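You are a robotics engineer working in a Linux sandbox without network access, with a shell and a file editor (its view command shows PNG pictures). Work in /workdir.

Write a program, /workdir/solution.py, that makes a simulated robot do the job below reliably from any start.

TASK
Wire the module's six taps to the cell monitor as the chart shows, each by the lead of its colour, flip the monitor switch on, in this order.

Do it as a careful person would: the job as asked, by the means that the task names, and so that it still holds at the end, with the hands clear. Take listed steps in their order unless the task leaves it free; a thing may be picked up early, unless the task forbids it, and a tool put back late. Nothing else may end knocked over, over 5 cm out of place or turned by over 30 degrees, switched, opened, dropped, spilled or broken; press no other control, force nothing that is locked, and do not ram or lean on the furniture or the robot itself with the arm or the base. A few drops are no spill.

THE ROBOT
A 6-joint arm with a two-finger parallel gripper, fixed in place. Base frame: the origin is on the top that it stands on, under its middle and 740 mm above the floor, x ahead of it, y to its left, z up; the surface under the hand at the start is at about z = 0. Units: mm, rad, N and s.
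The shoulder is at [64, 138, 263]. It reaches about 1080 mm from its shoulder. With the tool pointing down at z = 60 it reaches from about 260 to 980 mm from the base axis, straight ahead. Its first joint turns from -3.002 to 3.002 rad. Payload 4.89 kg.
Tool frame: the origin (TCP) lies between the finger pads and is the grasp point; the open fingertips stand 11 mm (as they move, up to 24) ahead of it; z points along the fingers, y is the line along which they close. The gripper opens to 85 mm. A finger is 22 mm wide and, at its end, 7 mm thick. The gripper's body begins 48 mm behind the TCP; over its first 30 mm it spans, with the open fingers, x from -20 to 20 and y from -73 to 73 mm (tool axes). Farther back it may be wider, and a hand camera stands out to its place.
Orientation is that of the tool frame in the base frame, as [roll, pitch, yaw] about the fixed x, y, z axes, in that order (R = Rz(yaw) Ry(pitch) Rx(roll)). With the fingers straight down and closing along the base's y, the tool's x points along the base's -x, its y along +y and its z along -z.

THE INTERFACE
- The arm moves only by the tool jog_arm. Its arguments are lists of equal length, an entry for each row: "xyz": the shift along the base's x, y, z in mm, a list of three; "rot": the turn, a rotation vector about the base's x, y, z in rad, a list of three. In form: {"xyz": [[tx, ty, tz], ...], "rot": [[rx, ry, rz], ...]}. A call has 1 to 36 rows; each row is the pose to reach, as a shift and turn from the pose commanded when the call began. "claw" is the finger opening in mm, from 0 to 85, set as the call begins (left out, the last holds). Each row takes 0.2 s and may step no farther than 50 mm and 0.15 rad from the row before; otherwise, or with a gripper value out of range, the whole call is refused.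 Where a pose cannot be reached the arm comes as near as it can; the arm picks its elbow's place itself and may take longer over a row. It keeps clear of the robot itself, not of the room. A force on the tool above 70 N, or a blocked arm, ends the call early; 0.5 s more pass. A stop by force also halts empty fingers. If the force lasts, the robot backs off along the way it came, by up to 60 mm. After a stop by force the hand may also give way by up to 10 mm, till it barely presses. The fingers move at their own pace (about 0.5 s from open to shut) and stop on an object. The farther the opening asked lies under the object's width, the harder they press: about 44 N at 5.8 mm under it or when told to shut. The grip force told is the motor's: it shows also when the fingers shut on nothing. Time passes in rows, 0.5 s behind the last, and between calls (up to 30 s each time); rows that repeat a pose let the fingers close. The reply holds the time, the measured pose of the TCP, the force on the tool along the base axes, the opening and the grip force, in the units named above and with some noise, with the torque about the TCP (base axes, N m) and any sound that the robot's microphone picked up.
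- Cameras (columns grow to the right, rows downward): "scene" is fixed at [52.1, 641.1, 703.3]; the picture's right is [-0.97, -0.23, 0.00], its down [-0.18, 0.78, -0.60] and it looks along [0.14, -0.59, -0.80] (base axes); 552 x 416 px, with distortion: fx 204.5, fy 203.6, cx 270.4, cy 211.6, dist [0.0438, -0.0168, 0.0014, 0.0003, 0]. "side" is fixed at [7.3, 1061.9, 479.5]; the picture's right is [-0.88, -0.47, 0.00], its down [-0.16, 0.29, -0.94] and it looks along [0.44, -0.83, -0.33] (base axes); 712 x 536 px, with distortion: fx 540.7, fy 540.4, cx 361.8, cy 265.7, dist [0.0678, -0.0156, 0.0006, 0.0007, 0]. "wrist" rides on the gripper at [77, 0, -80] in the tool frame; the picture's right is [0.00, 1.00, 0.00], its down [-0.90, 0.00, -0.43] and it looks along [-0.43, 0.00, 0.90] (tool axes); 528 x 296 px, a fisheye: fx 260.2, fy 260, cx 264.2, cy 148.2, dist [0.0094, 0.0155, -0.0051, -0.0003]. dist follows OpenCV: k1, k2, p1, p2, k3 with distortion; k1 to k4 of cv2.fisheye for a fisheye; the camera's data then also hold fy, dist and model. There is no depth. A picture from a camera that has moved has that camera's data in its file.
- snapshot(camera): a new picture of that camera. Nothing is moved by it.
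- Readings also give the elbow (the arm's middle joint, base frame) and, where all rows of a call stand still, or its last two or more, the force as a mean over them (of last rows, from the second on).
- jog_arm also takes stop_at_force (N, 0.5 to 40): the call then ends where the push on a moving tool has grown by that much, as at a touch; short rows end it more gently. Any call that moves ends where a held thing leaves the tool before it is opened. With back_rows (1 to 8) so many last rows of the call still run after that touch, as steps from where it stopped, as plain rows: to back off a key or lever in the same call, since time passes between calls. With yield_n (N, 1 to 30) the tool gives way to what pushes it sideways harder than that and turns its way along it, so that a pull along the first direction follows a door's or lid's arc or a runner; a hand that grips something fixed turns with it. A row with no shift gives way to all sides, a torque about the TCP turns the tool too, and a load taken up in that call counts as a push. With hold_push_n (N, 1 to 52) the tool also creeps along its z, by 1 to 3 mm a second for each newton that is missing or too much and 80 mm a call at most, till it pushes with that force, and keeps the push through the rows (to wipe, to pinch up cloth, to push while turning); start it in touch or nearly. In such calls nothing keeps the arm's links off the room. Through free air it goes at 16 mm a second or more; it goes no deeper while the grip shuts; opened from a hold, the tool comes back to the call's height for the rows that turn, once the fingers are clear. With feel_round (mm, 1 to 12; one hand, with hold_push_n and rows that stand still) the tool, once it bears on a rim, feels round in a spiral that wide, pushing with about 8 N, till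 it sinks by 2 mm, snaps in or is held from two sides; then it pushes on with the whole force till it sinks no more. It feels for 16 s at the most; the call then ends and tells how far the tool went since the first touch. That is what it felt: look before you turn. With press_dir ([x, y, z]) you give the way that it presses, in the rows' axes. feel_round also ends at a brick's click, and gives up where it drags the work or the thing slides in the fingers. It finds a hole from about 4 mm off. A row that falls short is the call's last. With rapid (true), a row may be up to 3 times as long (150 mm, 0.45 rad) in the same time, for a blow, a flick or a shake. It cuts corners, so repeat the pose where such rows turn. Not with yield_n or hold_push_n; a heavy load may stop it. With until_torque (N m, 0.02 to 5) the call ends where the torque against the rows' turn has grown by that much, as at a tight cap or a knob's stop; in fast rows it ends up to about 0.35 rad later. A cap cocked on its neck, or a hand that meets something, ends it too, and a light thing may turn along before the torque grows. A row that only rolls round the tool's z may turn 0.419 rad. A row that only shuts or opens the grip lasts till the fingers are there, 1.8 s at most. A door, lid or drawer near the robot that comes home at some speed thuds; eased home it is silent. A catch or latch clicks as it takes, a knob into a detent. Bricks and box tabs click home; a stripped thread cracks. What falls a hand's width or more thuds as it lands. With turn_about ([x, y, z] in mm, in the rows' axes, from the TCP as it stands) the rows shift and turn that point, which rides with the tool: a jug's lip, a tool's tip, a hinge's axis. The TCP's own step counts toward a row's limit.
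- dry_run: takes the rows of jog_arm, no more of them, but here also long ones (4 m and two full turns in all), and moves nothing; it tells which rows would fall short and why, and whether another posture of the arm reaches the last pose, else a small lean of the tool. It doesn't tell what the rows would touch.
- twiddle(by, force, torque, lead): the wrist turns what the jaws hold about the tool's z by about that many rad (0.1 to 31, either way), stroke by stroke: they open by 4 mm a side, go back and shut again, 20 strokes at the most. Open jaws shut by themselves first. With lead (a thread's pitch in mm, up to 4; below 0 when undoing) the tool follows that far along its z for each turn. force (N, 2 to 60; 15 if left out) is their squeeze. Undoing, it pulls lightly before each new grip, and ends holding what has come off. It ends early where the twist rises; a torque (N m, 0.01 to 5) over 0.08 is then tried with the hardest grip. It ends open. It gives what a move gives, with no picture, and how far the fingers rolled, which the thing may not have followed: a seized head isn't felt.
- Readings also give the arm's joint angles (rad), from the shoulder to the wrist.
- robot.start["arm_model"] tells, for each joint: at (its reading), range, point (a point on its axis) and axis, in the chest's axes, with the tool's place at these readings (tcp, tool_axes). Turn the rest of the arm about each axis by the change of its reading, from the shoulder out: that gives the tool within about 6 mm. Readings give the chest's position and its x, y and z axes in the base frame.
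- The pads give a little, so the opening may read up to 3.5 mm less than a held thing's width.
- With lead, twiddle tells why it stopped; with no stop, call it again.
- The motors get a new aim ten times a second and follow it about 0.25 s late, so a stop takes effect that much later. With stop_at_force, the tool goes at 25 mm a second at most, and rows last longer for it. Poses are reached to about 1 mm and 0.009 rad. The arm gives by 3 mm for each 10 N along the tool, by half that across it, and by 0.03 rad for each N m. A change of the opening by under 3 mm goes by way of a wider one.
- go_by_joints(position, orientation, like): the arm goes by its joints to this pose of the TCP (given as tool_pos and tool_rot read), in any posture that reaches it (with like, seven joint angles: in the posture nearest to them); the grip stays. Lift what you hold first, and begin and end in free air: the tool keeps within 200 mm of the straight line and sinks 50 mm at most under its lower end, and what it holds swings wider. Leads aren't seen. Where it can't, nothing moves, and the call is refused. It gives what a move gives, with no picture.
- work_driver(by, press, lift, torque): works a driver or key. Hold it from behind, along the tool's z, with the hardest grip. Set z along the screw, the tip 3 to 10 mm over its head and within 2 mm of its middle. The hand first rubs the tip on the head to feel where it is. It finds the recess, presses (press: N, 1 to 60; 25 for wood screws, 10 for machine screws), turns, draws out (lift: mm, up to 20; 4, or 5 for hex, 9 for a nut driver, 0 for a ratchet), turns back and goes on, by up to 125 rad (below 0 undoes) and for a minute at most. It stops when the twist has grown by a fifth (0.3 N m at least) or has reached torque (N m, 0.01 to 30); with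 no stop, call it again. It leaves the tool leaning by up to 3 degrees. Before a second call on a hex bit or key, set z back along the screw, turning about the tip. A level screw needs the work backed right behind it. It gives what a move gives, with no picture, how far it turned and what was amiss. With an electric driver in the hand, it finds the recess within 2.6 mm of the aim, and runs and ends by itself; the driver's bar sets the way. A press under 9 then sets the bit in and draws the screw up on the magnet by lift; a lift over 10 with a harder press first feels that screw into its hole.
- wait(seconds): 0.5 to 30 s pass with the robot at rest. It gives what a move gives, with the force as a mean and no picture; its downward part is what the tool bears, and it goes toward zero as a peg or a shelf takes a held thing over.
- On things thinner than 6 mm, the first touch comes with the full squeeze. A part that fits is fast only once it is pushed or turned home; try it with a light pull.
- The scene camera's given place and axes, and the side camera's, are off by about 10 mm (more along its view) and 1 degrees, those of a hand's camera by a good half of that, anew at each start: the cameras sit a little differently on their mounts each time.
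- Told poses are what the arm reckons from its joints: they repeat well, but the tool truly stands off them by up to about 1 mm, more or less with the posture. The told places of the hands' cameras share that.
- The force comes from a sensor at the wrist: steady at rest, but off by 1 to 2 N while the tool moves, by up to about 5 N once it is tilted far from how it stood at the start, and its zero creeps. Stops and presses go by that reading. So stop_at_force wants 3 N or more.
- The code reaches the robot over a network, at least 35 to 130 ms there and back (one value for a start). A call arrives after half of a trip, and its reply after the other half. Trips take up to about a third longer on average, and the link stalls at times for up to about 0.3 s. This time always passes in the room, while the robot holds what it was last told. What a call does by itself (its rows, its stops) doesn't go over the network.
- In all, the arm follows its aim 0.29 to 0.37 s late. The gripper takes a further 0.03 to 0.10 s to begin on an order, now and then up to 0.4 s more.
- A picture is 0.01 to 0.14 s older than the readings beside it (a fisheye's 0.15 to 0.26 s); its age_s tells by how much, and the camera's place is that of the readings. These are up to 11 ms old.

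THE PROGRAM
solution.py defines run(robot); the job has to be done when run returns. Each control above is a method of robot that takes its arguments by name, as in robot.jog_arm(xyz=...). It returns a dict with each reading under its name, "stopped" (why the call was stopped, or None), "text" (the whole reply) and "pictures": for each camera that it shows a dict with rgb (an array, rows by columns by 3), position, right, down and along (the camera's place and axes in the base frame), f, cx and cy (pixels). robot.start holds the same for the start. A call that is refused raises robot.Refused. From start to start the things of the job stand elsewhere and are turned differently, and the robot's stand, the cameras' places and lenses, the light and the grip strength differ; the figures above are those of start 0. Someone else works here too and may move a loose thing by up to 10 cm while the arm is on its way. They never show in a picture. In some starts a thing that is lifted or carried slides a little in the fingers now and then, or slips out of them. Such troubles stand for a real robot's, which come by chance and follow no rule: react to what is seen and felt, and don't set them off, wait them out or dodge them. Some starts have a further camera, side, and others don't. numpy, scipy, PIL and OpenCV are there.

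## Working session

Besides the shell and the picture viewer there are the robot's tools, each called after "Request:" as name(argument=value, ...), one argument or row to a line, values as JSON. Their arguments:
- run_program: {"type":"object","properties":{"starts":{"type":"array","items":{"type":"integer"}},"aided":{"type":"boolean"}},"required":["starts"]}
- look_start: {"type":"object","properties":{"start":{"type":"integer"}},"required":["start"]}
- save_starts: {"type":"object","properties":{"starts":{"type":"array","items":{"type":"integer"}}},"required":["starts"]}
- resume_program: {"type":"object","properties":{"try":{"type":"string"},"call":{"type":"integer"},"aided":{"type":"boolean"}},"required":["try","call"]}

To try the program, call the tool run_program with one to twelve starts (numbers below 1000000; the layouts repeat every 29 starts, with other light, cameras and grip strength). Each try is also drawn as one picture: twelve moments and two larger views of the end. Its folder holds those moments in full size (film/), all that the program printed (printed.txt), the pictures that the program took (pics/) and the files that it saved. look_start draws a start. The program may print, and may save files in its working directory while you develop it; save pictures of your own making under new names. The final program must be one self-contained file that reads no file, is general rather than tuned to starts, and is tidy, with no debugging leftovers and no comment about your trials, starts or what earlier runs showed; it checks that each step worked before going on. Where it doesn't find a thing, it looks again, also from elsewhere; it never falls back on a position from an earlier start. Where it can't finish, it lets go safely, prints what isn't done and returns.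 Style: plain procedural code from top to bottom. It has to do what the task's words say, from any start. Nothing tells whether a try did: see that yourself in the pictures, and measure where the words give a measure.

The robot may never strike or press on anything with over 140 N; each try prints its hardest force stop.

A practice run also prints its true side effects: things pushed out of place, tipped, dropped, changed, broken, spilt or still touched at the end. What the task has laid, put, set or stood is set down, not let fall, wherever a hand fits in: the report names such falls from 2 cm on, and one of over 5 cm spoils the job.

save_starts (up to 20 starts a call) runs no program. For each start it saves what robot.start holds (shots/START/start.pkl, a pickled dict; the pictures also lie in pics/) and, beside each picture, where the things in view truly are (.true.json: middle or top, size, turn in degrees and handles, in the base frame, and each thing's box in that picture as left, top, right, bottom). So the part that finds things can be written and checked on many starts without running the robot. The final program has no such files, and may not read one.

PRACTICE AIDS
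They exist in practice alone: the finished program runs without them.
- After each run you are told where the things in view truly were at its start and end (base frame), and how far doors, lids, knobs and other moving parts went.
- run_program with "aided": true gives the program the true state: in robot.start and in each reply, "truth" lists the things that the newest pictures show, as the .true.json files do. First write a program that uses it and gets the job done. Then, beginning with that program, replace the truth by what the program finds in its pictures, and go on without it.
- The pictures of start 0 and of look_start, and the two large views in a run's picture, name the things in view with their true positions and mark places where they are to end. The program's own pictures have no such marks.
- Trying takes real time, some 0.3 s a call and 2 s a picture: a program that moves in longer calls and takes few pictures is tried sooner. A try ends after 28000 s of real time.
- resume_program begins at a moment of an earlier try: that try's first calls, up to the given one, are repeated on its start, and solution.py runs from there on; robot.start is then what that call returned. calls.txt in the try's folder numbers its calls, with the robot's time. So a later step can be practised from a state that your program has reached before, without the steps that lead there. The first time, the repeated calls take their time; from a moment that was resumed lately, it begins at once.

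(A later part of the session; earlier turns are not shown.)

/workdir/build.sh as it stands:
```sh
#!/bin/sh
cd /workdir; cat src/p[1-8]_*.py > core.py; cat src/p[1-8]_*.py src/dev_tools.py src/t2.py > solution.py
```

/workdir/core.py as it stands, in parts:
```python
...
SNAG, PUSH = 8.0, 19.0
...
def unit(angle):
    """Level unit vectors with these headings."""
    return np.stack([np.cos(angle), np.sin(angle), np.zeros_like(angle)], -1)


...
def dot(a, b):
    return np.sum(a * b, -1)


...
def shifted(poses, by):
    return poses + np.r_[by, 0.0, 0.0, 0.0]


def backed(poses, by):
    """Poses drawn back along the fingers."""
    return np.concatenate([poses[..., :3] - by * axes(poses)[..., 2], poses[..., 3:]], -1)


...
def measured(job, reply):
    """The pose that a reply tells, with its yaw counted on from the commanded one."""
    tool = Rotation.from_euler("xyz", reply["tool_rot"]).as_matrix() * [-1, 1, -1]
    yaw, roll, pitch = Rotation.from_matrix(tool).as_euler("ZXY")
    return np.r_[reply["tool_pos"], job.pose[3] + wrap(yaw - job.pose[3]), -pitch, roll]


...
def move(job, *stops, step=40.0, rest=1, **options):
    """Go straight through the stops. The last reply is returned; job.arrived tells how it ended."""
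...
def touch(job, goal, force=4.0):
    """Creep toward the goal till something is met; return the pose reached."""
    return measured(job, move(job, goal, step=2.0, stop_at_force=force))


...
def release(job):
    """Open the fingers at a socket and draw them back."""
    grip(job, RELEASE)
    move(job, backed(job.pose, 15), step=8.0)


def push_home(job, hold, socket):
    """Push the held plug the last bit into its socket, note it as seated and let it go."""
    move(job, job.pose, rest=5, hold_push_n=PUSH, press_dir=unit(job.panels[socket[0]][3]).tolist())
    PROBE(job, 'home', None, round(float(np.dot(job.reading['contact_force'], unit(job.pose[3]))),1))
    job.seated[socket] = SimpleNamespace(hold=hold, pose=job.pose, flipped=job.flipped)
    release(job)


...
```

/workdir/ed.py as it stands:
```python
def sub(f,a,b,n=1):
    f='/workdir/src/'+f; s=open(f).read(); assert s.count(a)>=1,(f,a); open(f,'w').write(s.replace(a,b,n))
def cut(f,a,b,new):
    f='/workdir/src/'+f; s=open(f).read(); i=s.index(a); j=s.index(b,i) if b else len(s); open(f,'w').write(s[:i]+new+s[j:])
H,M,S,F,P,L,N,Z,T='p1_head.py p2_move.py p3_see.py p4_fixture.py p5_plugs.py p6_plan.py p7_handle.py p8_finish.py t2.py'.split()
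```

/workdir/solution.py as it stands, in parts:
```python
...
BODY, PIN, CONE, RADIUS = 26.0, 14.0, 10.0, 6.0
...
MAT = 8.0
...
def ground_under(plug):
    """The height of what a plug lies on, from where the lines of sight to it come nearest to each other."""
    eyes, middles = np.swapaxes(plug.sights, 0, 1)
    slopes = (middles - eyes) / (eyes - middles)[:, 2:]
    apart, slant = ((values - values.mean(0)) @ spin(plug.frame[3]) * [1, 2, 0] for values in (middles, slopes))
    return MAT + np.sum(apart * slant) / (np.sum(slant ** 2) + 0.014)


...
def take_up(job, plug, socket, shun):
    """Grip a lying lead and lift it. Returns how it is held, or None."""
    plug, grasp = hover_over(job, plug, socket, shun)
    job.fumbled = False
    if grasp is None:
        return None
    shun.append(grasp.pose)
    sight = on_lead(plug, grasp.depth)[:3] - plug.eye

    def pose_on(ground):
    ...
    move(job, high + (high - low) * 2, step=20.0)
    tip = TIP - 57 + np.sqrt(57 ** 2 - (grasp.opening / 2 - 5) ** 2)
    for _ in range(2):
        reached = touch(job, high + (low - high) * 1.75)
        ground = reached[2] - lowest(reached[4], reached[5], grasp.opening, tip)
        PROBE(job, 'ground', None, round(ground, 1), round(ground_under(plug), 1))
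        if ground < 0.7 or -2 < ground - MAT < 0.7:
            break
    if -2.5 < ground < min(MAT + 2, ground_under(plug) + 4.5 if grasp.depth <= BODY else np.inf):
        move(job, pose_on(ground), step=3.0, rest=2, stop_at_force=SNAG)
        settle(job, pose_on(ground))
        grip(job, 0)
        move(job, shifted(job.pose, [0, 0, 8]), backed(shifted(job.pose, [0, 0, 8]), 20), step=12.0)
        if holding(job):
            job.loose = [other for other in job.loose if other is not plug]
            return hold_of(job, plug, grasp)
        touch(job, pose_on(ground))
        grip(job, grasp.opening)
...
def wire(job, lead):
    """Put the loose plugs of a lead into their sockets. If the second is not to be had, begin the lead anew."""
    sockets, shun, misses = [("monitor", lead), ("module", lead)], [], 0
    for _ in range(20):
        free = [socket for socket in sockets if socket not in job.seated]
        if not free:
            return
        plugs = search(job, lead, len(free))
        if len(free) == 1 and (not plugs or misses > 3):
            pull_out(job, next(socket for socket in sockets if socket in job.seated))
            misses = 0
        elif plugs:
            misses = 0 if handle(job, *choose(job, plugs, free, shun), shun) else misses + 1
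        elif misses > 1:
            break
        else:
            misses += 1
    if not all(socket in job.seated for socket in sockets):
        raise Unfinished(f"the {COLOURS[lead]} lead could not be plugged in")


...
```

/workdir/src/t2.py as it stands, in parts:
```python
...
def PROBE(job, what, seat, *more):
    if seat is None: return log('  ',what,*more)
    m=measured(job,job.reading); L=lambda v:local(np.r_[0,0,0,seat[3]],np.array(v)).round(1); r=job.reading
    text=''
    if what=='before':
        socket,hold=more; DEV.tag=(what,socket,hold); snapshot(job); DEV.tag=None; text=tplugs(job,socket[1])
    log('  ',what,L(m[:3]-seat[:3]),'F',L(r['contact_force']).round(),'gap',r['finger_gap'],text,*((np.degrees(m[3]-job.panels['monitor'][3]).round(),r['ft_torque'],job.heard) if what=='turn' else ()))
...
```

View /workdir/v.png

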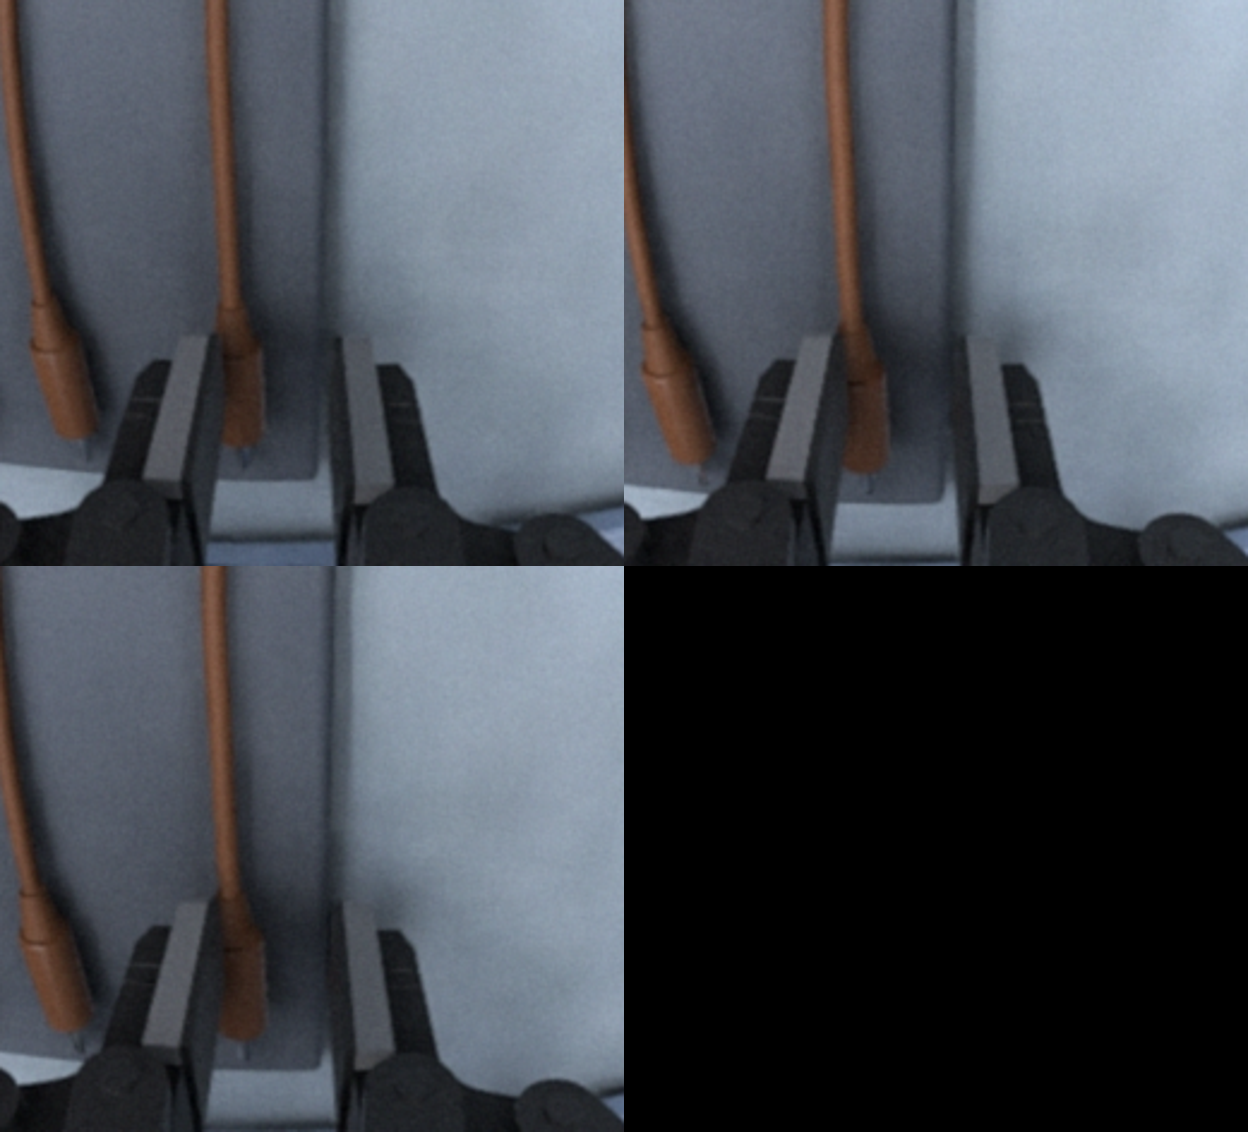

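```bash
cd /workdir; python - <<'E'
from ed import *
sub(N,'''    move(job, job.pose, rest=5, hold_push_n=PUSH, press_dir=unit(job.panels[socket[0]][3]).tolist())
    PROBE(job, 'home', None, round(float(np.dot(job.reading['contact_force'], unit(job.pose[3]))),1))
''','''    ahead, was = unit(job.panels[socket[0]][3]), job.pose
    touch(job, shifted(job.pose, 12 * ahead), float(np.clip(PUSH + ahead @ job.reading["contact_force"], 4, 30)))
    PROBE(job, 'home', None, round(float(np.dot(job.reading['contact_force'], ahead)),1), round((job.pose - was)[:3] @ ahead, 1), job.arrived)
''')
sub(N,'''    move(job, backed(job.pose, 15), step=8.0)
''','''    job.pose = measured(job, move(job, backed(job.pose, 15), step=8.0, rest=2))
''')
sub(N,'''    job.pose = measured(job, move(job, backed(job.pose, 15), step=8.0, rest=2))
''','''    move(job, backed(job.pose, 15), step=8.0, rest=2)
    PROBE(job, 'drift', None, ((measured(job, job.reading) - job.pose) * [1, 1, 1, 57.3, 57.3, 57.3]).round(1))
    job.pose = measured(job, job.reading)
''')
sub(N,'''"""Open the fingers at a socket and draw them back."""''','''"""Open the fingers at a socket, draw them back and read the pose anew, now that nothing bends the arm."""''')
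E
grep -v -e before -e pushed -e drawn -e home -e "ground [78]" runs/039_start129/log.txt | sed -n '12,200p' | cut -c1-118 | grep -v -e worked -e aloft | head -120
```

```text
[79 145s]    ground 12.6 6.2
[83 152s]  take_up True gap 11.3
[92 170s]  plug_in ('module', 1) True roll 0
[95 175s] search brown [([32.7, 441.1, -24.7], 0.8)] truth 
[99 180s]  hover ([33.4, 441.8, -24.7], 0.8, 'd', 22, 'ypr', [0.0, 3.0, 0.0], 'cost', 13.3, '', '')
[106 194s]  take_up True gap 11.5
[115 213s]  plug_in ('monitor', 1) True roll 0
[118 217s] search red [([-55.7, 424.6, -88.7], 0.92), ([-15.8, 425.3, -88.1], 0.91)] truth 
[122 223s]  hover ([-15.7, 426.1, -88.7], 0.9, 'd', 22, 'ypr', [0.0, 0.0, 0.0], 'cost', 2.1, '', '')
[129 237s]  take_up True gap 11.5
[138 255s]  plug_in ('module', 2) True roll 0
[141 259s] search red [([-44.3, 450.2, 47.3], 0.92)] truth 
[145 267s]  hover ([-41.9, 450.2, 47.9], 0.9, 'd', 22, 'ypr', [0.0, 3.0, 0.0], 'cost', 14.0, '', '')
[152 280s]  take_up True gap 11.3
[161 299s]  plug_in ('monitor', 2) True roll -6
[167 310s] search orange [([-49.1, -162.2, 89.8], 0.91), ([-9.0, -161.9, 90.4], 0.91)] truth 
[171 316s]  hover ([-9.0, -161.1, 90.4], 0.89, 'd', 22, 'ypr', [-0.0, 3.0, 4.0], 'cost', 4.5, '', '')
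[173 321s]    ground 14.8 8.6
[174 322s]    ground 14.4 8.6
[175 323s]  take_up False gap 19.9
[178 325s] search orange [([-8.2, -161.9, 89.7], 0.92), ([-49.0, -162.1, 90.4], 0.91)] truth 
[178 325s]  LIFT ('module', 3)
[183 336s]  hover ([-11.4, -162.1, 89.1], 0.89, 'd', 52, 'ypr', [0.0, 12.0, 0.0], 'cost', 6.5, 'FETCH', '')
[190 348s]  take_up True gap 3.1
[197 367s]  set_down [  31.7 -282.8   44.1]
[200 369s] search orange [([40.3, -292.8, 17.7], 0.9), ([-49.8, -163.8, 90.4], 0.89)] truth 
[204 375s]  hover ([39.2, -292.6, 12.8], 0.89, 'd', 22, 'ypr', [25.0, 3.0, 0.0], 'cost', 6.2, '', '')
[206 380s]    ground 11.2 10.9
[207 382s]    ground 11.0 10.9
[208 383s]  take_up False gap 32.4
[211 385s] search orange [([41.2, -293.5, 15.9], 0.9), ([-49.9, -163.9, 90.4], 0.9)] truth 
[211 385s]  LIFT ('module', 3)
[218 402s]  hover ([37.3, -290.2, 18.3], 0.89, 'd', 52, 'ypr', [-5.0, 0.0, 0.0], 'cost', 4.3, 'FETCH', '')
[224 412s]  take_up True gap 2.4
[231 427s]  set_down [  -5.6 -351.8  -31.7]
[234 431s] search orange [([2.2, -349.0, -32.7], 0.9), ([-50.5, -163.5, 89.7], 0.88)] truth 
[238 439s]  hover ([-0.7, -349.5, -32.7], 0.9, 'd', 22, 'ypr', [0.0, 3.0, 0.0], 'cost', 2.1, '', '')
[241 446s]  take_up False gap 20.4
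[244 450s] search orange [([2.4, -349.2, -32.7], 0.91), ([-50.4, -164.0, 89.7], 0.88)] truth 
[244 450s]  LIFT ('module', 3)
[249 461s]  hover ([1.4, -347.3, -33.3], 0.89, 'd', 52, 'ypr', [3.0, 0.0, 0.0], 'cost', 4.6, 'FETCH', '')
[256 473s]  take_up True gap 2.9
[263 487s]  set_down [  17.9 -322.3  -30.3]
[266 491s] search orange [([19.7, -319.6, -21.1], 0.9), ([-49.7, -163.8, 89.1], 0.89)] truth 
[270 498s]  hover ([17.5, -319.5, -19.8], 0.87, 'd', 22, 'ypr', [0.0, 3.0, 0.0], 'cost', 1.9, '', '')
[273 505s]  take_up False gap 20.4
[276 508s] search orange [([19.8, -319.7, -21.6], 0.91), ([-49.1, -163.5, 88.5], 0.89)] truth 
[276 508s]  LIFT ('module', 3)
[281 519s]  hover ([18.5, -317.5, -21.5], 0.9, 'd', 52, 'ypr', [3.0, 0.0, 0.0], 'cost', 4.4, 'FETCH', '')
[288 531s]  take_up True gap 2.9
[295 545s]  set_down [  29.5 -289.6  -18.5]
[298 548s] search orange [([38.2, -284.3, 0.4], 0.89), ([-47.6, -161.5, 82.3], 0.89)] truth 
[302 555s]  hover ([36.2, -285.2, -0.1], 0.88, 'd', 22, 'ypr', [0.0, 3.0, 0.0], 'cost', 6.4, '', '')
[304 560s]    ground 10.3 2.3
[305 562s]    ground 10.2 2.3
[306 563s]  take_up False gap 20.4
[309 566s] search orange [([38.0, -284.6, 0.4], 0.9), ([-48.0, -161.6, 82.9], 0.9)] truth 
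[309 566s]  LIFT ('module', 3)
[315 580s]  hover ([34.2, -282.3, 3.5], 0.89, 'd', 52, 'ypr', [-3.0, 0.0, 0.0], 'cost', 4.1, 'FETCH', '')
[322 592s]  take_up True gap 2.4
[329 606s]  set_down [  36.1 -312.2    0.5]
[332 609s] search orange [([39.1, -311.3, -8.7], 0.89), ([-48.2, -161.8, 81.7], 0.89)] truth 
[336 616s]  hover ([36.9, -311.4, -8.7], 0.87, 'd', 22, 'ypr', [0.0, 3.0, 0.0], 'cost', 6.5, '', '')
[338 622s]    ground 10.5 2.3
[339 623s]    ground 10.4 2.3
[340 624s]  take_up False gap 20.4
[343 627s] search orange [([40.0, -311.2, -8.7], 0.9), ([-47.9, -162.3, 81.1], 0.89)] truth 
[343 627s]  LIFT ('module', 3)
[348 639s]  hover ([-50.8, -162.2, 80.5], 0.88, 'd', 52, 'ypr', [-1.0, 35.0, 0.0], 'cost', 7.9, 'FETCH', '')
[355 651s]  take_up True gap 2.4
[362 667s]  set_down [  -8.9 -184.4   94.5]
[365 670s] search orange [([48.4, -309.4, -0.7], 0.91), ([-6.2, -183.5, 94.7], 0.89)] truth 
[369 677s]  hover ([46.2, -309.6, -0.1], 0.88, 'd', 19, 'ypr', [0.0, 7.0, 0.0], 'cost', 5.0, '', '')
[371 682s]    ground 10.7 3.6
[372 684s]    ground 10.7 3.6
[373 685s]  take_up False gap 19.9
[376 688s] search orange [([48.3, -309.3, -0.1], 0.91), ([-6.2, -183.4, 94.6], 0.89)] truth 
[376 688s]  LIFT ('module', 3)
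[381 699s]  hover ([-9.0, -183.1, 94.0], 0.89, 'd', 67, 'ypr', [-7.0, 0.0, 0.0], 'cost', 6.2, 'FETCH', '')
[388 711s]  take_up True gap 3.1
[395 728s]  set_down [ -34.7 -245.    87.5]
[398 730s] search orange [([41.4, -313.7, 15.9], 0.9), ([-29.5, -235.5, 68.2], 0.9)] truth 
[402 736s]  hover ([40.2, -313.8, 12.8], 0.89, 'd', 22, 'ypr', [25.0, 3.0, 0.0], 'cost', 6.3, '', '')
[404 741s]    ground 11.1 9.5
[405 742s]    ground 11.0 9.5
[406 743s]  take_up False gap 32.4
[409 746s] search orange [([-29.3, -236.0, 68.2], 0.9), ([41.5, -313.9, 16.0], 0.9)] truth 
[409 746s]  LIFT ('module', 3)
[415 760s]  hover ([-33.0, -234.8, 68.9], 0.89, 'd', 52, 'ypr', [-2.0, 25.0, 0.0], 'cost', 7.0, 'FETCH', '')
[422 771s]  take_up True gap 2.9
[429 786s]  set_down [  31.5 -275.8   36.9]
[432 788s] search orange [([33.4, -273.8, 31.9], 0.91), ([41.8, -316.0, 22.6], 0.9)] truth 
[436 794s]  hover ([41.3, -315.9, 20.2], 0.89, 'd', 22, 'ypr', [25.0, 3.0, 0.0], 'cost', 6.1, '', '')
[443 808s]  take_up True gap 11.3
[450 830s]    felt [-6.2  0.1  1.8] F [-0. -0.  1.] gap 11.3 
[458 843s]  plug_in ('monitor', 3) True roll -12
[459 843s] DRY (row 7: the arm would meet the robot's body; short by 31.0 mm and 0.105 rad; another postu
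[462 849s] search orange [([40.4, -279.2, -51.8], 0.91)] truth 
[466 857s]  hover ([39.9, -282.3, -52.4], 0.91, 'd', 22, 'ypr', [0.0, 0.0, 0.0], 'cost', 2.2, '', '')
[468 862s]    ground 11.1 13.2
[469 864s]    ground 11.0 13.2
[470 865s]  take_up False gap 19.9
[473 869s] search orange [([39.5, -280.0, -53.6], 0.92)] truth 
[479 885s]  hover ([39.8, -279.6, -54.9], 0.9, 'd', 67, 'ypr', [6.0, 0.0, 0.0], 'cost', 6.0, 'FETCH', '')
[486 897s]  take_up True gap 2.9
[493 917s]  set_down [   3.  -305.5   26.1]
[496 919s] search orange [([-3.0, -319.7, -13.6], 0.91)] truth 
[500 926s]  hover ([-4.6, -319.4, -13.6], 0.9, 'd', 22, 'ypr', [0.0, 0.0, 0.0], 'cost', 0.8, '', '')
[507 939s]  take_up True gap 11.5
[517 993s]    felt [-3.4  0.6 -0.4] F [-1.  2.  1.] gap 11.5 
[522 1001s]  plug_in ('module', 3) True roll 0
[525 1006s] search yellow [([-122.4, -161.1, 90.3], 0.9), ([-82.4, -161.6, 90.3], 0.88)] truth 
[525 1006s]  LIFT ('module', 4)
[531 1017s]  hover ([-84.3, -161.8, 90.4], 0.86, 'd', 22, 'ypr', [180.0, -45.0, 0.0], 'cost', 4.7, 'FETCH', '')
[537 1028s]  take_up True gap 11.5
[544 1047s]  set_down [  -8.8 -251.3   90.4]
[548 1054s] search yellow [([-6.5, -250.4, 89.1], 0.9), ([-121.9, -161.6, 90.4], 0.87)] truth 
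[548 1054s]  LIFT ('module', 4)
[552 1060s]  hover ([-6.8, -250.1, 89.7], 0.89, 'd', 22, 'ypr', [0.0, 0.0, 0.0], 'cost', 2.2, '', '')
[559 1073s]  take_up True gap 11.5
```

```bash
cd /workdir; python - <<'E'
from ed import *
sub(N,'''    if -2.5 < ground < min(MAT + 2, ground_under(plug) + 4.5 if grasp.depth <= BODY else np.inf):
''','''    leeway = np.clip(len(shun) - 4, 0, 3)
    if -2.5 < ground < leeway + min(MAT + 2, ground_under(plug) + 4.5 if grasp.depth <= BODY else np.inf):
''')
sub(N,'''    """Grip a lying lead and lift it. Returns how it is held, or None."""''','''    """Grip a lying lead and lift it, unless the fingertips land on something else. Returns how it is held, or None."""''')
sub(N,'for _ in range(20):','for _ in range(30):')
E
./build.sh; python -c "import ast;ast.parse(open('solution.py').read())"; rm -rf src_042; cp -r src src_042; python -c "print([(s,s%29) for s in [145,146,148,149,150,152,156,158,159,164,167,172]])"
```

```text
[(145, 0), (146, 1), (148, 3), (149, 4), (150, 5), (152, 7), (156, 11), (158, 13), (159, 14), (164, 19), (167, 22), (172, 27)]
```

Request:
run_program(
  starts=[145,147,148,149,150,152,155,158,162,164,168,172],
)

```text
start 145: the program ran to its end; ended at 1066 s after 527 calls; force stops 0; side effects: none; picture: runs/042_start145/film.png
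truly, at the start (base frame, mm): black lead middle [240.0, 561.0, 10.0]; black plug middle [220.0, 424.0, 14.0], turned -180.0 degrees; black plug middle [260.0, 424.0, 14.0], turned 180.0 degrees; brown lead middle [384.0, 561.0, 10.0]; brown plug middle [364.0, 424.0, 14.0], turned -180.0 degrees; brown plug middle [404.0, 424.0, 14.0], turned 180.0 degrees; red lead middle [312.0, 561.0, 10.0]; red plug middle [292.0, 424.0, 14.0], turned -180.0 degrees; red plug middle [332.0, 424.0, 14.0], turned 180.0 degrees; orange lead middle [312.0, -311.0, 10.0]; orange plug middle [292.0, -174.0, 14.0], turned 0.0 degrees; orange plug middle [332.0, -174.0, 14.0], turned 0.0 degrees; yellow lead middle [240.0, -311.0, 10.0]; yellow plug middle [220.0, -174.0, 14.0], turned 0.0 degrees; yellow plug middle [260.0, -174.0, 14.0], turned 0.0 degrees; green lead middle [384.0, -311.0, 10.0]
truly, at the end (base frame, mm): black lead middle [217.0, 207.0, 19.0]; black plug middle [332.0, 84.0, 50.0], turned -91.0 degrees; black plug middle [334.0, 334.0, 50.0], turned -90.0 degrees; brown lead middle [232.0, 120.0, 26.0]; brown plug middle [332.0, 50.0, 50.0], turned 89.0 degrees; brown plug middle [333.0, 232.0, 50.0], turned -90.0 degrees; red lead middle [246.0, 139.0, 29.0]; red plug middle [331.0, 16.0, 50.0], turned -89.0 degrees; red plug middle [334.0, 300.0, 50.0], turned -90.0 degrees; orange lead middle [217.0, 107.0, 31.0]; orange plug middle [333.0, 198.0, 50.0], turned 89.0 degrees; orange plug middle [331.0, -18.0, 50.0], turned -90.0 degrees; yellow lead middle [226.0, 109.0, 35.0]; yellow plug middle [334.0, 266.0, 50.0], turned -90.0 degrees; yellow plug middle [331.0, -52.0, 50.0], turned -91.0 degrees; green lead middle [221.0, 31.0, 30.0]
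All six leads are plugged in, and the monitor is on.

start 147: the program ran to its end; ended at 857 s after 426 calls; force stops 0; side effects: none; picture: runs/042_start147/film.png
truly, at the start (base frame, mm): black lead middle [224.0, 624.0, 10.0]; black plug middle [217.0, 486.0, 14.0], turned -175.0 degrees; black plug middle [257.0, 489.0, 14.0], turned -175.0 degrees; brown lead middle [367.0, 637.0, 10.0]; brown plug middle [360.0, 499.0, 14.0], turned -175.0 degrees; brown plug middle [400.0, 503.0, 14.0], turned -175.0 degrees; red lead middle [296.0, 631.0, 10.0]; red plug middle [288.0, 492.0, 14.0], turned -175.0 degrees; red plug middle [328.0, 496.0, 14.0], turned -175.0 degrees; orange lead middle [312.0, -261.0, 10.0]; orange plug middle [292.0, -124.0, 14.0], turned 0.0 degrees; orange plug middle [332.0, -124.0, 14.0], turned 0.0 degrees; yellow lead middle [240.0, -261.0, 10.0]; yellow plug middle [220.0, -124.0, 14.0], turned 0.0 degrees; yellow plug middle [260.0, -124.0, 14.0], turned 0.0 degrees; green lead middle [384.0, -261.0, 10.0]
truly, at the end (base frame, mm): black lead middle [211.0, 263.0, 20.0]; black plug middle [328.0, 135.0, 50.0], turned -90.0 degrees; black plug middle [328.0, 385.0, 50.0], turned -90.0 degrees; brown lead middle [240.0, 153.0, 25.0]; brown plug middle [328.0, 101.0, 50.0], turned 90.0 degrees; brown plug middle [328.0, 283.0, 50.0], turned -90.0 degrees; red lead middle [249.0, 185.0, 27.0]; red plug middle [328.0, 67.0, 50.0], turned -89.0 degrees; red plug middle [328.0, 351.0, 50.0], turned -90.0 degrees; orange lead middle [241.0, 184.0, 34.0]; orange plug middle [328.0, 249.0, 50.0], turned 89.0 degrees; orange plug middle [328.0, 33.0, 50.0], turned -90.0 degrees; yellow lead middle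 [226.0, 163.0, 28.0]; yellow plug middle [328.0, 317.0, 50.0], turned -90.0 degrees; yellow plug middle [328.0, -1.0, 50.0], turned -90.0 degrees; green lead middle [234.0, 120.0, 34.0]
All six leads are plugged in, and the monitor is on.

start 148: the program ran to its end; ended at 763 s after 356 calls; force stops 0; side effects: none; picture: runs/042_start148/film.png
truly, at the start (base frame, mm): black lead middle [-73.0, 381.0, 10.0]; black plug middle [18.0, 277.0, 14.0], turned -130.0 degrees; black plug middle [44.0, 307.0, 14.0], turned -130.0 degrees; brown lead middle [20.0, 491.0, 10.0]; brown plug middle [112.0, 386.0, 14.0], turned -130.0 degrees; brown plug middle [138.0, 417.0, 14.0], turned -130.0 degrees; red lead middle [-26.0, 436.0, 10.0]; red plug middle [65.0, 332.0, 14.0], turned -130.0 degrees; red plug middle [91.0, 362.0, 14.0], turned -130.0 degrees; orange lead middle [617.0, -176.0, 10.0]; orange plug middle [506.0, -93.0, 14.0], turned 45.0 degrees; orange plug middle [535.0, -65.0, 14.0], turned 45.0 degrees; yellow lead middle [566.0, -227.0, 10.0]; yellow plug middle [455.0, -144.0, 14.0], turned 45.0 degrees; yellow plug middle [484.0, -116.0, 14.0], turned 45.0 degrees; green lead middle [668.0, -125.0, 10.0]
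truly, at the end (base frame, mm): black lead middle [175.0, 123.0, 21.0]; black plug middle [349.0, 115.0, 50.0], turned -45.0 degrees; black plug middle [172.0, 292.0, 50.0], turned -45.0 degrees; brown lead middle [259.0, 58.0, 25.0]; brown plug middle [373.0, 91.0, 50.0], turned -39.0 degrees; brown plug middle [244.0, 220.0, 50.0], turned -45.0 degrees; red lead middle [214.0, 88.0, 27.0]; red plug middle [397.0, 67.0, 50.0], turned -45.0 degrees; red plug middle [196.0, 268.0, 50.0], turned -45.0 degrees; orange lead middle [246.0, 65.0, 30.0]; orange plug middle [268.0, 196.0, 50.0], turned -46.0 degrees; orange plug middle [421.0, 43.0, 50.0], turned -45.0 degrees; yellow lead middle [256.0, 57.0, 37.0]; yellow plug middle [220.0, 244.0, 50.0], turned -45.0 degrees; yellow plug middle [445.0, 19.0, 50.0], turned -45.0 degrees; green lead middle [296.0, 54.0, 38.0]
All six leads are plugged in, and the monitor is on.

start 149: the program ran to its end; ended at 778 s after 373 calls; force stops 0; side effects: none; picture: runs/042_start149/film.png
truly, at the start (base frame, mm): black lead middle [238.0, 18.0, 10.0]; black plug middle [217.0, -119.0, 14.0], turned 180.0 degrees; black plug middle [257.0, -119.0, 14.0], turned 180.0 degrees; brown lead middle [382.0, 17.0, 10.0]; brown plug middle [361.0, -120.0, 14.0], turned 180.0 degrees; brown plug middle [401.0, -120.0, 14.0], turned 180.0 degrees; red lead middle [310.0, 18.0, 10.0]; red plug middle [289.0, -119.0, 14.0], turned 180.0 degrees; red plug middle [329.0, -119.0, 14.0], turned 180.0 degrees; orange lead middle [312.0, -861.0, 10.0]; orange plug middle [292.0, -724.0, 14.0], turned 0.0 degrees; orange plug middle [332.0, -724.0, 14.0], turned 0.0 degrees; yellow lead middle [240.0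, -861.0, 10.0]; yellow plug middle [220.0, -724.0, 14.0], turned 0.0 degrees; yellow plug middle [260.0, -724.0, 14.0], turned 0.0 degrees; green lead middle [384.0, -861.0, 10.0]
truly, at the end (base frame, mm): black lead middle [180.0, -330.0, 23.0]; black plug middle [295.0, -463.0, 50.0], turned -92.0 degrees; black plug middle [301.0, -213.0, 50.0], turned -91.0 degrees; brown lead middle [181.0, -380.0, 27.0]; brown plug middle [294.0, -497.0, 50.0], turned 88.0 degrees; brown plug middle [299.0, -315.0, 50.0], turned -92.0 degrees; red lead middle [198.0, -375.0, 29.0]; red plug middle [293.0, -531.0, 50.0], turned -91.0 degrees; red plug middle [300.0, -247.0, 50.0], turned -92.0 degrees; orange lead middle [202.0, -454.0, 29.0]; orange plug middle [298.0, -349.0, 50.0], turned -91.0 degrees; orange plug middle [292.0, -564.0, 50.0], turned -92.0 degrees; yellow lead middle [224.0, -434.0, 46.0]; yellow plug middle [300.0, -280.0, 50.0], turned -92.0 degrees; yellow plug middle [291.0, -598.0, 50.0], turned -92.0 degrees; green lead middle [185.0, -506.0, 35.0]
All six leads are plugged in, and the monitor is on.

start 150: the program ran to its end; ended at 803 s after 395 calls; force stops 0; side effects: none; picture: runs/042_start150/film.png
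truly, at the start (base frame, mm): black lead middle [585.0, 278.0, 10.0]; black plug middle [482.0, 186.0, 14.0], turned 140.0 degrees; black plug middle [513.0, 160.0, 14.0], turned 140.0 degrees; brown lead middle [696.0, 186.0, 10.0]; brown plug middle [593.0, 94.0, 14.0], turned 140.0 degrees; brown plug middle [623.0, 68.0, 14.0], turned 140.0 degrees; red lead middle [640.0, 232.0, 10.0]; red plug middle [537.0, 140.0, 14.0], turned 140.0 degrees; red plug middle [568.0, 114.0, 14.0], turned 140.0 degrees; orange lead middle [36.0, -405.0, 10.0]; orange plug middle [119.0, -294.0, 14.0], turned -45.0 degrees; orange plug middle [147.0, -322.0, 14.0], turned -45.0 degrees; yellow lead middle [-15.0, -354.0, 10.0]; yellow plug middle [68.0, -243.0, 14.0], turned -45.0 degrees; yellow plug middle [96.0, -272.0, 14.0], turned -45.0 degrees; green lead middle [87.0, -456.0, 10.0]
truly, at the end (base frame, mm): black lead middle [332.0, 40.0, 21.0]; black plug middle [324.0, -132.0, 50.0], turned -136.0 degrees; black plug middle [502.0, 43.0, 50.0], turned -135.0 degrees; brown lead middle [288.0, -16.0, 28.0]; brown plug middle [300.0, -156.0, 50.0], turned 43.0 degrees; brown plug middle [430.0, -29.0, 50.0], turned -135.0 degrees; red lead middle [321.0, -23.0, 33.0]; red plug middle [276.0, -180.0, 50.0], turned -137.0 degrees; red plug middle [478.0, 19.0, 50.0], turned -134.0 degrees; orange lead middle [296.0, -40.0, 39.0]; orange plug middle [406.0, -52.0, 50.0], turned 43.0 degrees; orange plug middle [251.0, -204.0, 50.0], turned -135.0 degrees; yellow lead middle [283.0, -57.0, 39.0]; yellow plug middle [227.0, -227.0, 50.0], turned 44.0 degrees; yellow plug middle [454.0, -5.0, 50.0], turned -135.0 degrees; green lead middle [213.0, -78.0, 26.0]
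All six leads are plugged in, and the monitor is on.

start 152: the program ran to its end; ended at 2867 s after 1519 calls; force stops 0; side effects: none; picture: runs/042_start152/film.png
truly, at the start (base frame, mm): black lead middle [224.0, 710.0, 10.0]; black plug middle [207.0, 573.0, 14.0], turned -179.0 degrees; black plug middle [247.0, 574.0, 14.0], turned -179.0 degrees; brown lead middle [368.0, 714.0, 10.0]; brown plug middle [351.0, 576.0, 14.0], turned -179.0 degrees; brown plug middle [391.0, 577.0, 14.0], turned -179.0 degrees; red lead middle [296.0, 712.0, 10.0]; red plug middle [279.0, 575.0, 14.0], turned -179.0 degrees; red plug middle [319.0, 576.0, 14.0], turned -179.0 degrees; orange lead middle [312.0, -161.0, 10.0]; orange plug middle [292.0, -24.0, 14.0], turned 0.0 degrees; orange plug middle [332.0, -24.0, 14.0], turned 0.0 degrees; yellow lead middle [240.0, -161.0, 10.0]; yellow plug middle [220.0, -24.0, 14.0], turned 0.0 degrees; yellow plug middle [260.0, -24.0, 14.0], turned 0.0 degrees; green lead middle [384.0, -161.0, 10.0]
truly, at the end (base frame, mm): black lead middle [212.0, 370.0, 22.0]; black plug middle [328.0, 235.0, 50.0], turned -90.0 degrees; black plug middle [328.0, 485.0, 50.0], turned -90.0 degrees; brown lead middle [225.0, 303.0, 29.0]; brown plug middle [328.0, 201.0, 50.0], turned 89.0 degrees; brown plug middle [328.0, 383.0, 50.0], turned -89.0 degrees; red lead middle [249.0, 311.0, 33.0]; red plug middle [328.0, 167.0, 50.0], turned -91.0 degrees; red plug middle [328.0, 451.0, 50.0], turned -89.0 degrees; orange lead middle [215.0, 229.0, 26.0]; orange plug middle [328.0, 349.0, 50.0], turned 90.0 degrees; orange plug middle [328.0, 133.0, 50.0], turned -90.0 degrees; yellow lead middle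 [249.0, 258.0, 40.0]; yellow plug middle [328.0, 99.0, 50.0], turned 90.0 degrees; yellow plug middle [328.0, 417.0, 50.0], turned -89.0 degrees; green lead middle [232.0, 193.0, 36.0]
Not done: the green lead could not be plugged in. Leads still to be wired: green. The switch is not on.

start 155: the program ran to its end; ended at 936 s after 474 calls; force stops 0; side effects: none; picture: runs/042_start155/film.png
truly, at the start (base frame, mm): black lead middle [621.0, 291.0, 10.0]; black plug middle [509.0, 208.0, 14.0], turned 135.0 degrees; black plug middle [538.0, 180.0, 14.0], turned 135.0 degrees; brown lead middle [722.0, 188.0, 10.0]; brown plug middle [611.0, 106.0, 14.0], turned 135.0 degrees; brown plug middle [639.0, 78.0, 14.0], turned 135.0 degrees; red lead middle [672.0, 239.0, 10.0]; red plug middle [560.0, 157.0, 14.0], turned 135.0 degrees; red plug middle [588.0, 129.0, 14.0], turned 135.0 degrees; orange lead middle [36.0, -405.0, 10.0]; orange plug middle [119.0, -294.0, 14.0], turned -45.0 degrees; orange plug middle [147.0, -323.0, 14.0], turned -45.0 degrees; yellow lead middle [-15.0, -354.0, 10.0]; yellow plug middle [68.0, -243.0, 14.0], turned -45.0 degrees; yellow plug middle [96.0, -272.0, 14.0], turned -45.0 degrees; green lead middle [87.0, -456.0, 10.0]
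truly, at the end (base frame, mm): black lead middle [310.0, 49.0, 20.0]; black plug middle [309.0, -123.0, 50.0], turned -134.0 degrees; black plug middle [480.0, 59.0, 50.0], turned -133.0 degrees; brown lead middle [269.0, -3.0, 25.0]; brown plug middle [286.0, -148.0, 50.0], turned 38.0 degrees; brown plug middle [410.0, -15.0, 50.0], turned -132.0 degrees; red lead middle [305.0, -18.0, 37.0]; red plug middle [262.0, -172.0, 50.0], turned -134.0 degrees; red plug middle [456.0, 34.0, 50.0], turned -132.0 degrees; orange lead middle [280.0, -35.0, 42.0]; orange plug middle [387.0, -40.0, 50.0], turned 46.0 degrees; orange plug middle [239.0, -198.0, 50.0], turned -133.0 degrees; yellow lead middle [266.0, -51.0, 38.0]; yellow plug middle [216.0, -222.0, 50.0], turned 46.0 degrees; yellow plug middle [433.0, 9.0, 50.0], turned -132.0 degrees; green lead middle [201.0, -70.0, 34.0]
All six leads are plugged in, and the monitor is on.

start 158: the program ran to its end; ended at 914 s after 445 calls; force stops 0; side effects: none; picture: runs/042_start158/film.png
truly, at the start (base frame, mm): black lead middle [223.0, 721.0, 10.0]; black plug middle [206.0, 583.0, 14.0], turned -179.0 degrees; black plug middle [246.0, 584.0, 14.0], turned -179.0 degrees; brown lead middle [367.0, 724.0, 10.0]; brown plug middle [350.0, 587.0, 14.0], turned -179.0 degrees; brown plug middle [390.0, 588.0, 14.0], turned -179.0 degrees; red lead middle [295.0, 723.0, 10.0]; red plug middle [278.0, 585.0, 14.0], turned -179.0 degrees; red plug middle [318.0, 586.0, 14.0], turned -179.0 degrees; orange lead middle [312.0, -161.0, 10.0]; orange plug middle [292.0, -24.0, 14.0], turned 0.0 degrees; orange plug middle [332.0, -24.0, 14.0], turned 0.0 degrees; yellow lead middle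 [240.0, -161.0, 10.0]; yellow plug middle [220.0, -24.0, 14.0], turned 0.0 degrees; yellow plug middle [260.0, -24.0, 14.0], turned 0.0 degrees; green lead middle [384.0, -161.0, 10.0]
truly, at the end (base frame, mm): black lead middle [213.0, 370.0, 20.0]; black plug middle [328.0, 235.0, 50.0], turned -90.0 degrees; black plug middle [328.0, 485.0, 50.0], turned -90.0 degrees; brown lead middle [226.0, 303.0, 27.0]; brown plug middle [328.0, 201.0, 50.0], turned 89.0 degrees; brown plug middle [328.0, 383.0, 50.0], turned -90.0 degrees; red lead middle [249.0, 311.0, 33.0]; red plug middle [328.0, 167.0, 50.0], turned -91.0 degrees; red plug middle [328.0, 451.0, 50.0], turned -89.0 degrees; orange lead middle [243.0, 279.0, 29.0]; orange plug middle [328.0, 349.0, 50.0], turned 87.0 degrees; orange plug middle [328.0, 133.0, 50.0], turned -90.0 degrees; yellow lead middle [248.0, 259.0, 42.0]; yellow plug middle [328.0, 99.0, 50.0], turned 90.0 degrees; yellow plug middle [328.0, 417.0, 50.0], turned -89.0 degrees; green lead middle [233.0, 191.0, 32.0]
All six leads are plugged in, and the monitor is on.

start 162: the program ran to its end; ended at 787 s after 374 calls; force stops 0; side effects: none; picture: runs/042_start162/film.png
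truly, at the start (base frame, mm): black lead middle [231.0, 13.0, 10.0]; black plug middle [218.0, -125.0, 14.0], turned -177.0 degrees; black plug middle [258.0, -123.0, 14.0], turned -177.0 degrees; brown lead middle [375.0, 20.0, 10.0]; brown plug middle [362.0, -118.0, 14.0], turned -177.0 degrees; brown plug middle [402.0, -116.0, 14.0], turned -177.0 degrees; red lead middle [303.0, 16.0, 10.0]; red plug middle [290.0, -122.0, 14.0], turned -177.0 degrees; red plug middle [330.0, -120.0, 14.0], turned -177.0 degrees; orange lead middle [312.0, -861.0, 10.0]; orange plug middle [292.0, -724.0, 14.0], turned 0.0 degrees; orange plug middle [332.0, -724.0, 14.0], turned 0.0 degrees; yellow lead middle [240.0, -861.0, 10.0]; yellow plug middle [220.0, -724.0, 14.0], turned 0.0 degrees; yellow plug middle [260.0, -724.0, 14.0], turned 0.0 degrees; green lead middle [384.0, -861.0, 10.0]
truly, at the end (base frame, mm): black lead middle [195.0, -332.0, 23.0]; black plug middle [310.0, -464.0, 50.0], turned -92.0 degrees; black plug middle [317.0, -214.0, 50.0], turned -91.0 degrees; brown lead middle [194.0, -384.0, 29.0]; brown plug middle [309.0, -498.0, 50.0], turned 89.0 degrees; brown plug middle [314.0, -316.0, 50.0], turned -91.0 degrees; red lead middle [214.0, -379.0, 33.0]; red plug middle [308.0, -532.0, 50.0], turned -91.0 degrees; red plug middle [316.0, -248.0, 50.0], turned -91.0 degrees; orange lead middle [196.0, -459.0, 30.0]; orange plug middle [313.0, -350.0, 50.0], turned -92.0 degrees; orange plug middle [307.0, -566.0, 50.0], turned -92.0 degrees; yellow lead middle [222.0, -444.0, 38.0]; yellow plug middle [315.0, -282.0, 50.0], turned -92.0 degrees; yellow plug middle [306.0, -600.0, 50.0], turned -92.0 degrees; green lead middle [211.0,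 -485.0, 40.0]
All six leads are plugged in, and the monitor is on.

start 164: the program ran to its end; ended at 747 s after 373 calls; force stops 1, the hardest at 70 N; side effects: none; picture: runs/042_start164/film.png
truly, at the start (base frame, mm): black lead middle [599.0, 275.0, 10.0]; black plug middle [492.0, 187.0, 14.0], turned 138.0 degrees; black plug middle [522.0, 160.0, 14.0], turned 138.0 degrees; brown lead middle [706.0, 178.0, 10.0]; brown plug middle [599.0, 90.0, 14.0], turned 138.0 degrees; brown plug middle [629.0, 63.0, 14.0], turned 138.0 degrees; red lead middle [653.0, 226.0, 10.0]; red plug middle [546.0, 138.0, 14.0], turned 138.0 degrees; red plug middle [575.0, 111.0, 14.0], turned 138.0 degrees; orange lead middle [36.0, -405.0, 10.0]; orange plug middle [119.0, -294.0, 14.0], turned -45.0 degrees; orange plug middle [147.0, -322.0, 14.0], turned -45.0 degrees; yellow lead middle [-15.0, -354.0, 10.0]; yellow plug middle [68.0, -243.0, 14.0], turned -45.0 degrees; yellow plug middle [96.0, -272.0, 14.0], turned -45.0 degrees; green lead middle [87.0, -456.0, 10.0]
truly, at the end (base frame, mm): black lead middle [334.0, 36.0, 21.0]; black plug middle [328.0, -137.0, 50.0], turned -135.0 degrees; black plug middle [505.0, 40.0, 50.0], turned -135.0 degrees; brown lead middle [291.0, -20.0, 28.0]; brown plug middle [304.0, -160.0, 50.0], turned 43.0 degrees; brown plug middle [433.0, -32.0, 50.0], turned -135.0 degrees; red lead middle [323.0, -27.0, 33.0]; red plug middle [280.0, -184.0, 50.0], turned -137.0 degrees; red plug middle [481.0, 16.0, 50.0], turned -134.0 degrees; orange lead middle [296.0, -45.0, 41.0]; orange plug middle [409.0, -56.0, 50.0], turned 44.0 degrees; orange plug middle [256.0, -209.0, 50.0],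 turned -135.0 degrees; yellow lead middle [287.0, -61.0, 38.0]; yellow plug middle [232.0, -232.0, 50.0], turned 44.0 degrees; yellow plug middle [457.0, -8.0, 50.0], turned -135.0 degrees; green lead middle [218.0, -80.0, 29.0]
All six leads are plugged in, and the monitor is on.

start 168: the program ran to its end; ended at 1248 s after 632 calls; force stops 0; side effects: none; picture: runs/042_start168/film.png
truly, at the start (base frame, mm): black lead middle [557.0, 244.0, 10.0]; black plug middle [452.0, 153.0, 14.0], turned 139.0 degrees; black plug middle [482.0, 127.0, 14.0], turned 139.0 degrees; brown lead middle [666.0, 149.0, 10.0]; brown plug middle [561.0, 59.0, 14.0], turned 139.0 degrees; brown plug middle [591.0, 33.0, 14.0], turned 139.0 degrees; red lead middle [612.0, 196.0, 10.0]; red plug middle [506.0, 106.0, 14.0], turned 139.0 degrees; red plug middle [537.0, 80.0, 14.0], turned 139.0 degrees; orange lead middle [1.0, -440.0, 10.0]; orange plug middle [83.0, -330.0, 14.0], turned -45.0 degrees; orange plug middle [112.0, -358.0, 14.0], turned -45.0 degrees; yellow lead middle [-50.0, -389.0, 10.0]; yellow plug middle [32.0, -279.0, 14.0], turned -45.0 degrees; yellow plug middle [61.0, -307.0, 14.0], turned -45.0 degrees; green lead middle [51.0, -491.0, 10.0]
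truly, at the end (base frame, mm): black lead middle [295.0, -3.0, 22.0]; black plug middle [292.0, -172.0, 50.0], turned -135.0 degrees; black plug middle [469.0, 5.0, 50.0], turned -135.0 degrees; brown lead middle [250.0, -52.0, 28.0]; brown plug middle [268.0, -196.0, 50.0], turned 45.0 degrees; brown plug middle [397.0, -68.0, 50.0], turned -134.0 degrees; red lead middle [263.0, -41.0, 27.0]; red plug middle [244.0, -220.0, 50.0], turned -135.0 degrees; red plug middle [445.0, -19.0, 50.0], turned -135.0 degrees; orange lead middle [205.0, -101.0, 25.0]; orange plug middle [372.0, -91.0, 50.0], turned -135.0 degrees; orange plug middle [220.0, -244.0, 50.0], turned -135.0 degrees; yellow lead middle [250.0, -97.0, 43.0]; yellow plug middle [196.0, -268.0, 50.0], turned 45.0 degrees; yellow plug middle [421.0, -44.0, 50.0], turned -134.0 degrees; green lead middle [188.0, -109.0, 36.0]
All six leads are plugged in, and the monitor is on.

start 172: the program ran to its end; ended at 985 s after 485 calls; force stops 0; side effects: none; picture: runs/042_start172/film.png
truly, at the start (base frame, mm): black lead middle [225.0, 714.0, 10.0]; black plug middle [207.0, 577.0, 14.0], turned -179.0 degrees; black plug middle [247.0, 577.0, 14.0], turned -179.0 degrees; brown lead middle [369.0, 716.0, 10.0]; brown plug middle [351.0, 578.0, 14.0], turned -179.0 degrees; brown plug middle [391.0, 579.0, 14.0], turned -179.0 degrees; red lead middle [297.0, 715.0, 10.0]; red plug middle [279.0, 578.0, 14.0], turned -179.0 degrees; red plug middle [319.0, 578.0, 14.0], turned -179.0 degrees; orange lead middle [312.0, -161.0, 10.0]; orange plug middle [292.0, -24.0, 14.0], turned 0.0 degrees; orange plug middle [332.0, -24.0, 14.0], turned 0.0 degrees; yellow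 lead middle [240.0, -161.0, 10.0]; yellow plug middle [220.0, -24.0, 14.0], turned 0.0 degrees; yellow plug middle [260.0, -24.0, 14.0], turned 0.0 degrees; green lead middle [384.0, -161.0, 10.0]
truly, at the end (base frame, mm): black lead middle [213.0, 372.0, 21.0]; black plug middle [328.0, 235.0, 50.0], turned -90.0 degrees; black plug middle [328.0, 485.0, 50.0], turned -90.0 degrees; brown lead middle [219.0, 289.0, 26.0]; brown plug middle [328.0, 201.0, 50.0], turned 89.0 degrees; brown plug middle [328.0, 383.0, 50.0], turned -90.0 degrees; red lead middle [247.0, 309.0, 32.0]; red plug middle [328.0, 167.0, 50.0], turned -91.0 degrees; red plug middle [328.0, 451.0, 50.0], turned -90.0 degrees; orange lead middle [244.0, 286.0, 34.0]; orange plug middle [328.0, 349.0, 50.0], turned 89.0 degrees; orange plug middle [328.0, 133.0, 50.0], turned -90.0 degrees; yellow lead middle [225.0, 264.0, 30.0]; yellow plug middle [328.0, 99.0, 50.0], turned -91.0 degrees; yellow plug middle [328.0, 417.0, 50.0], turned -90.0 degrees; green lead middle [244.0, 204.0, 41.0]
All six leads are plugged in, and the monitor is on.
```

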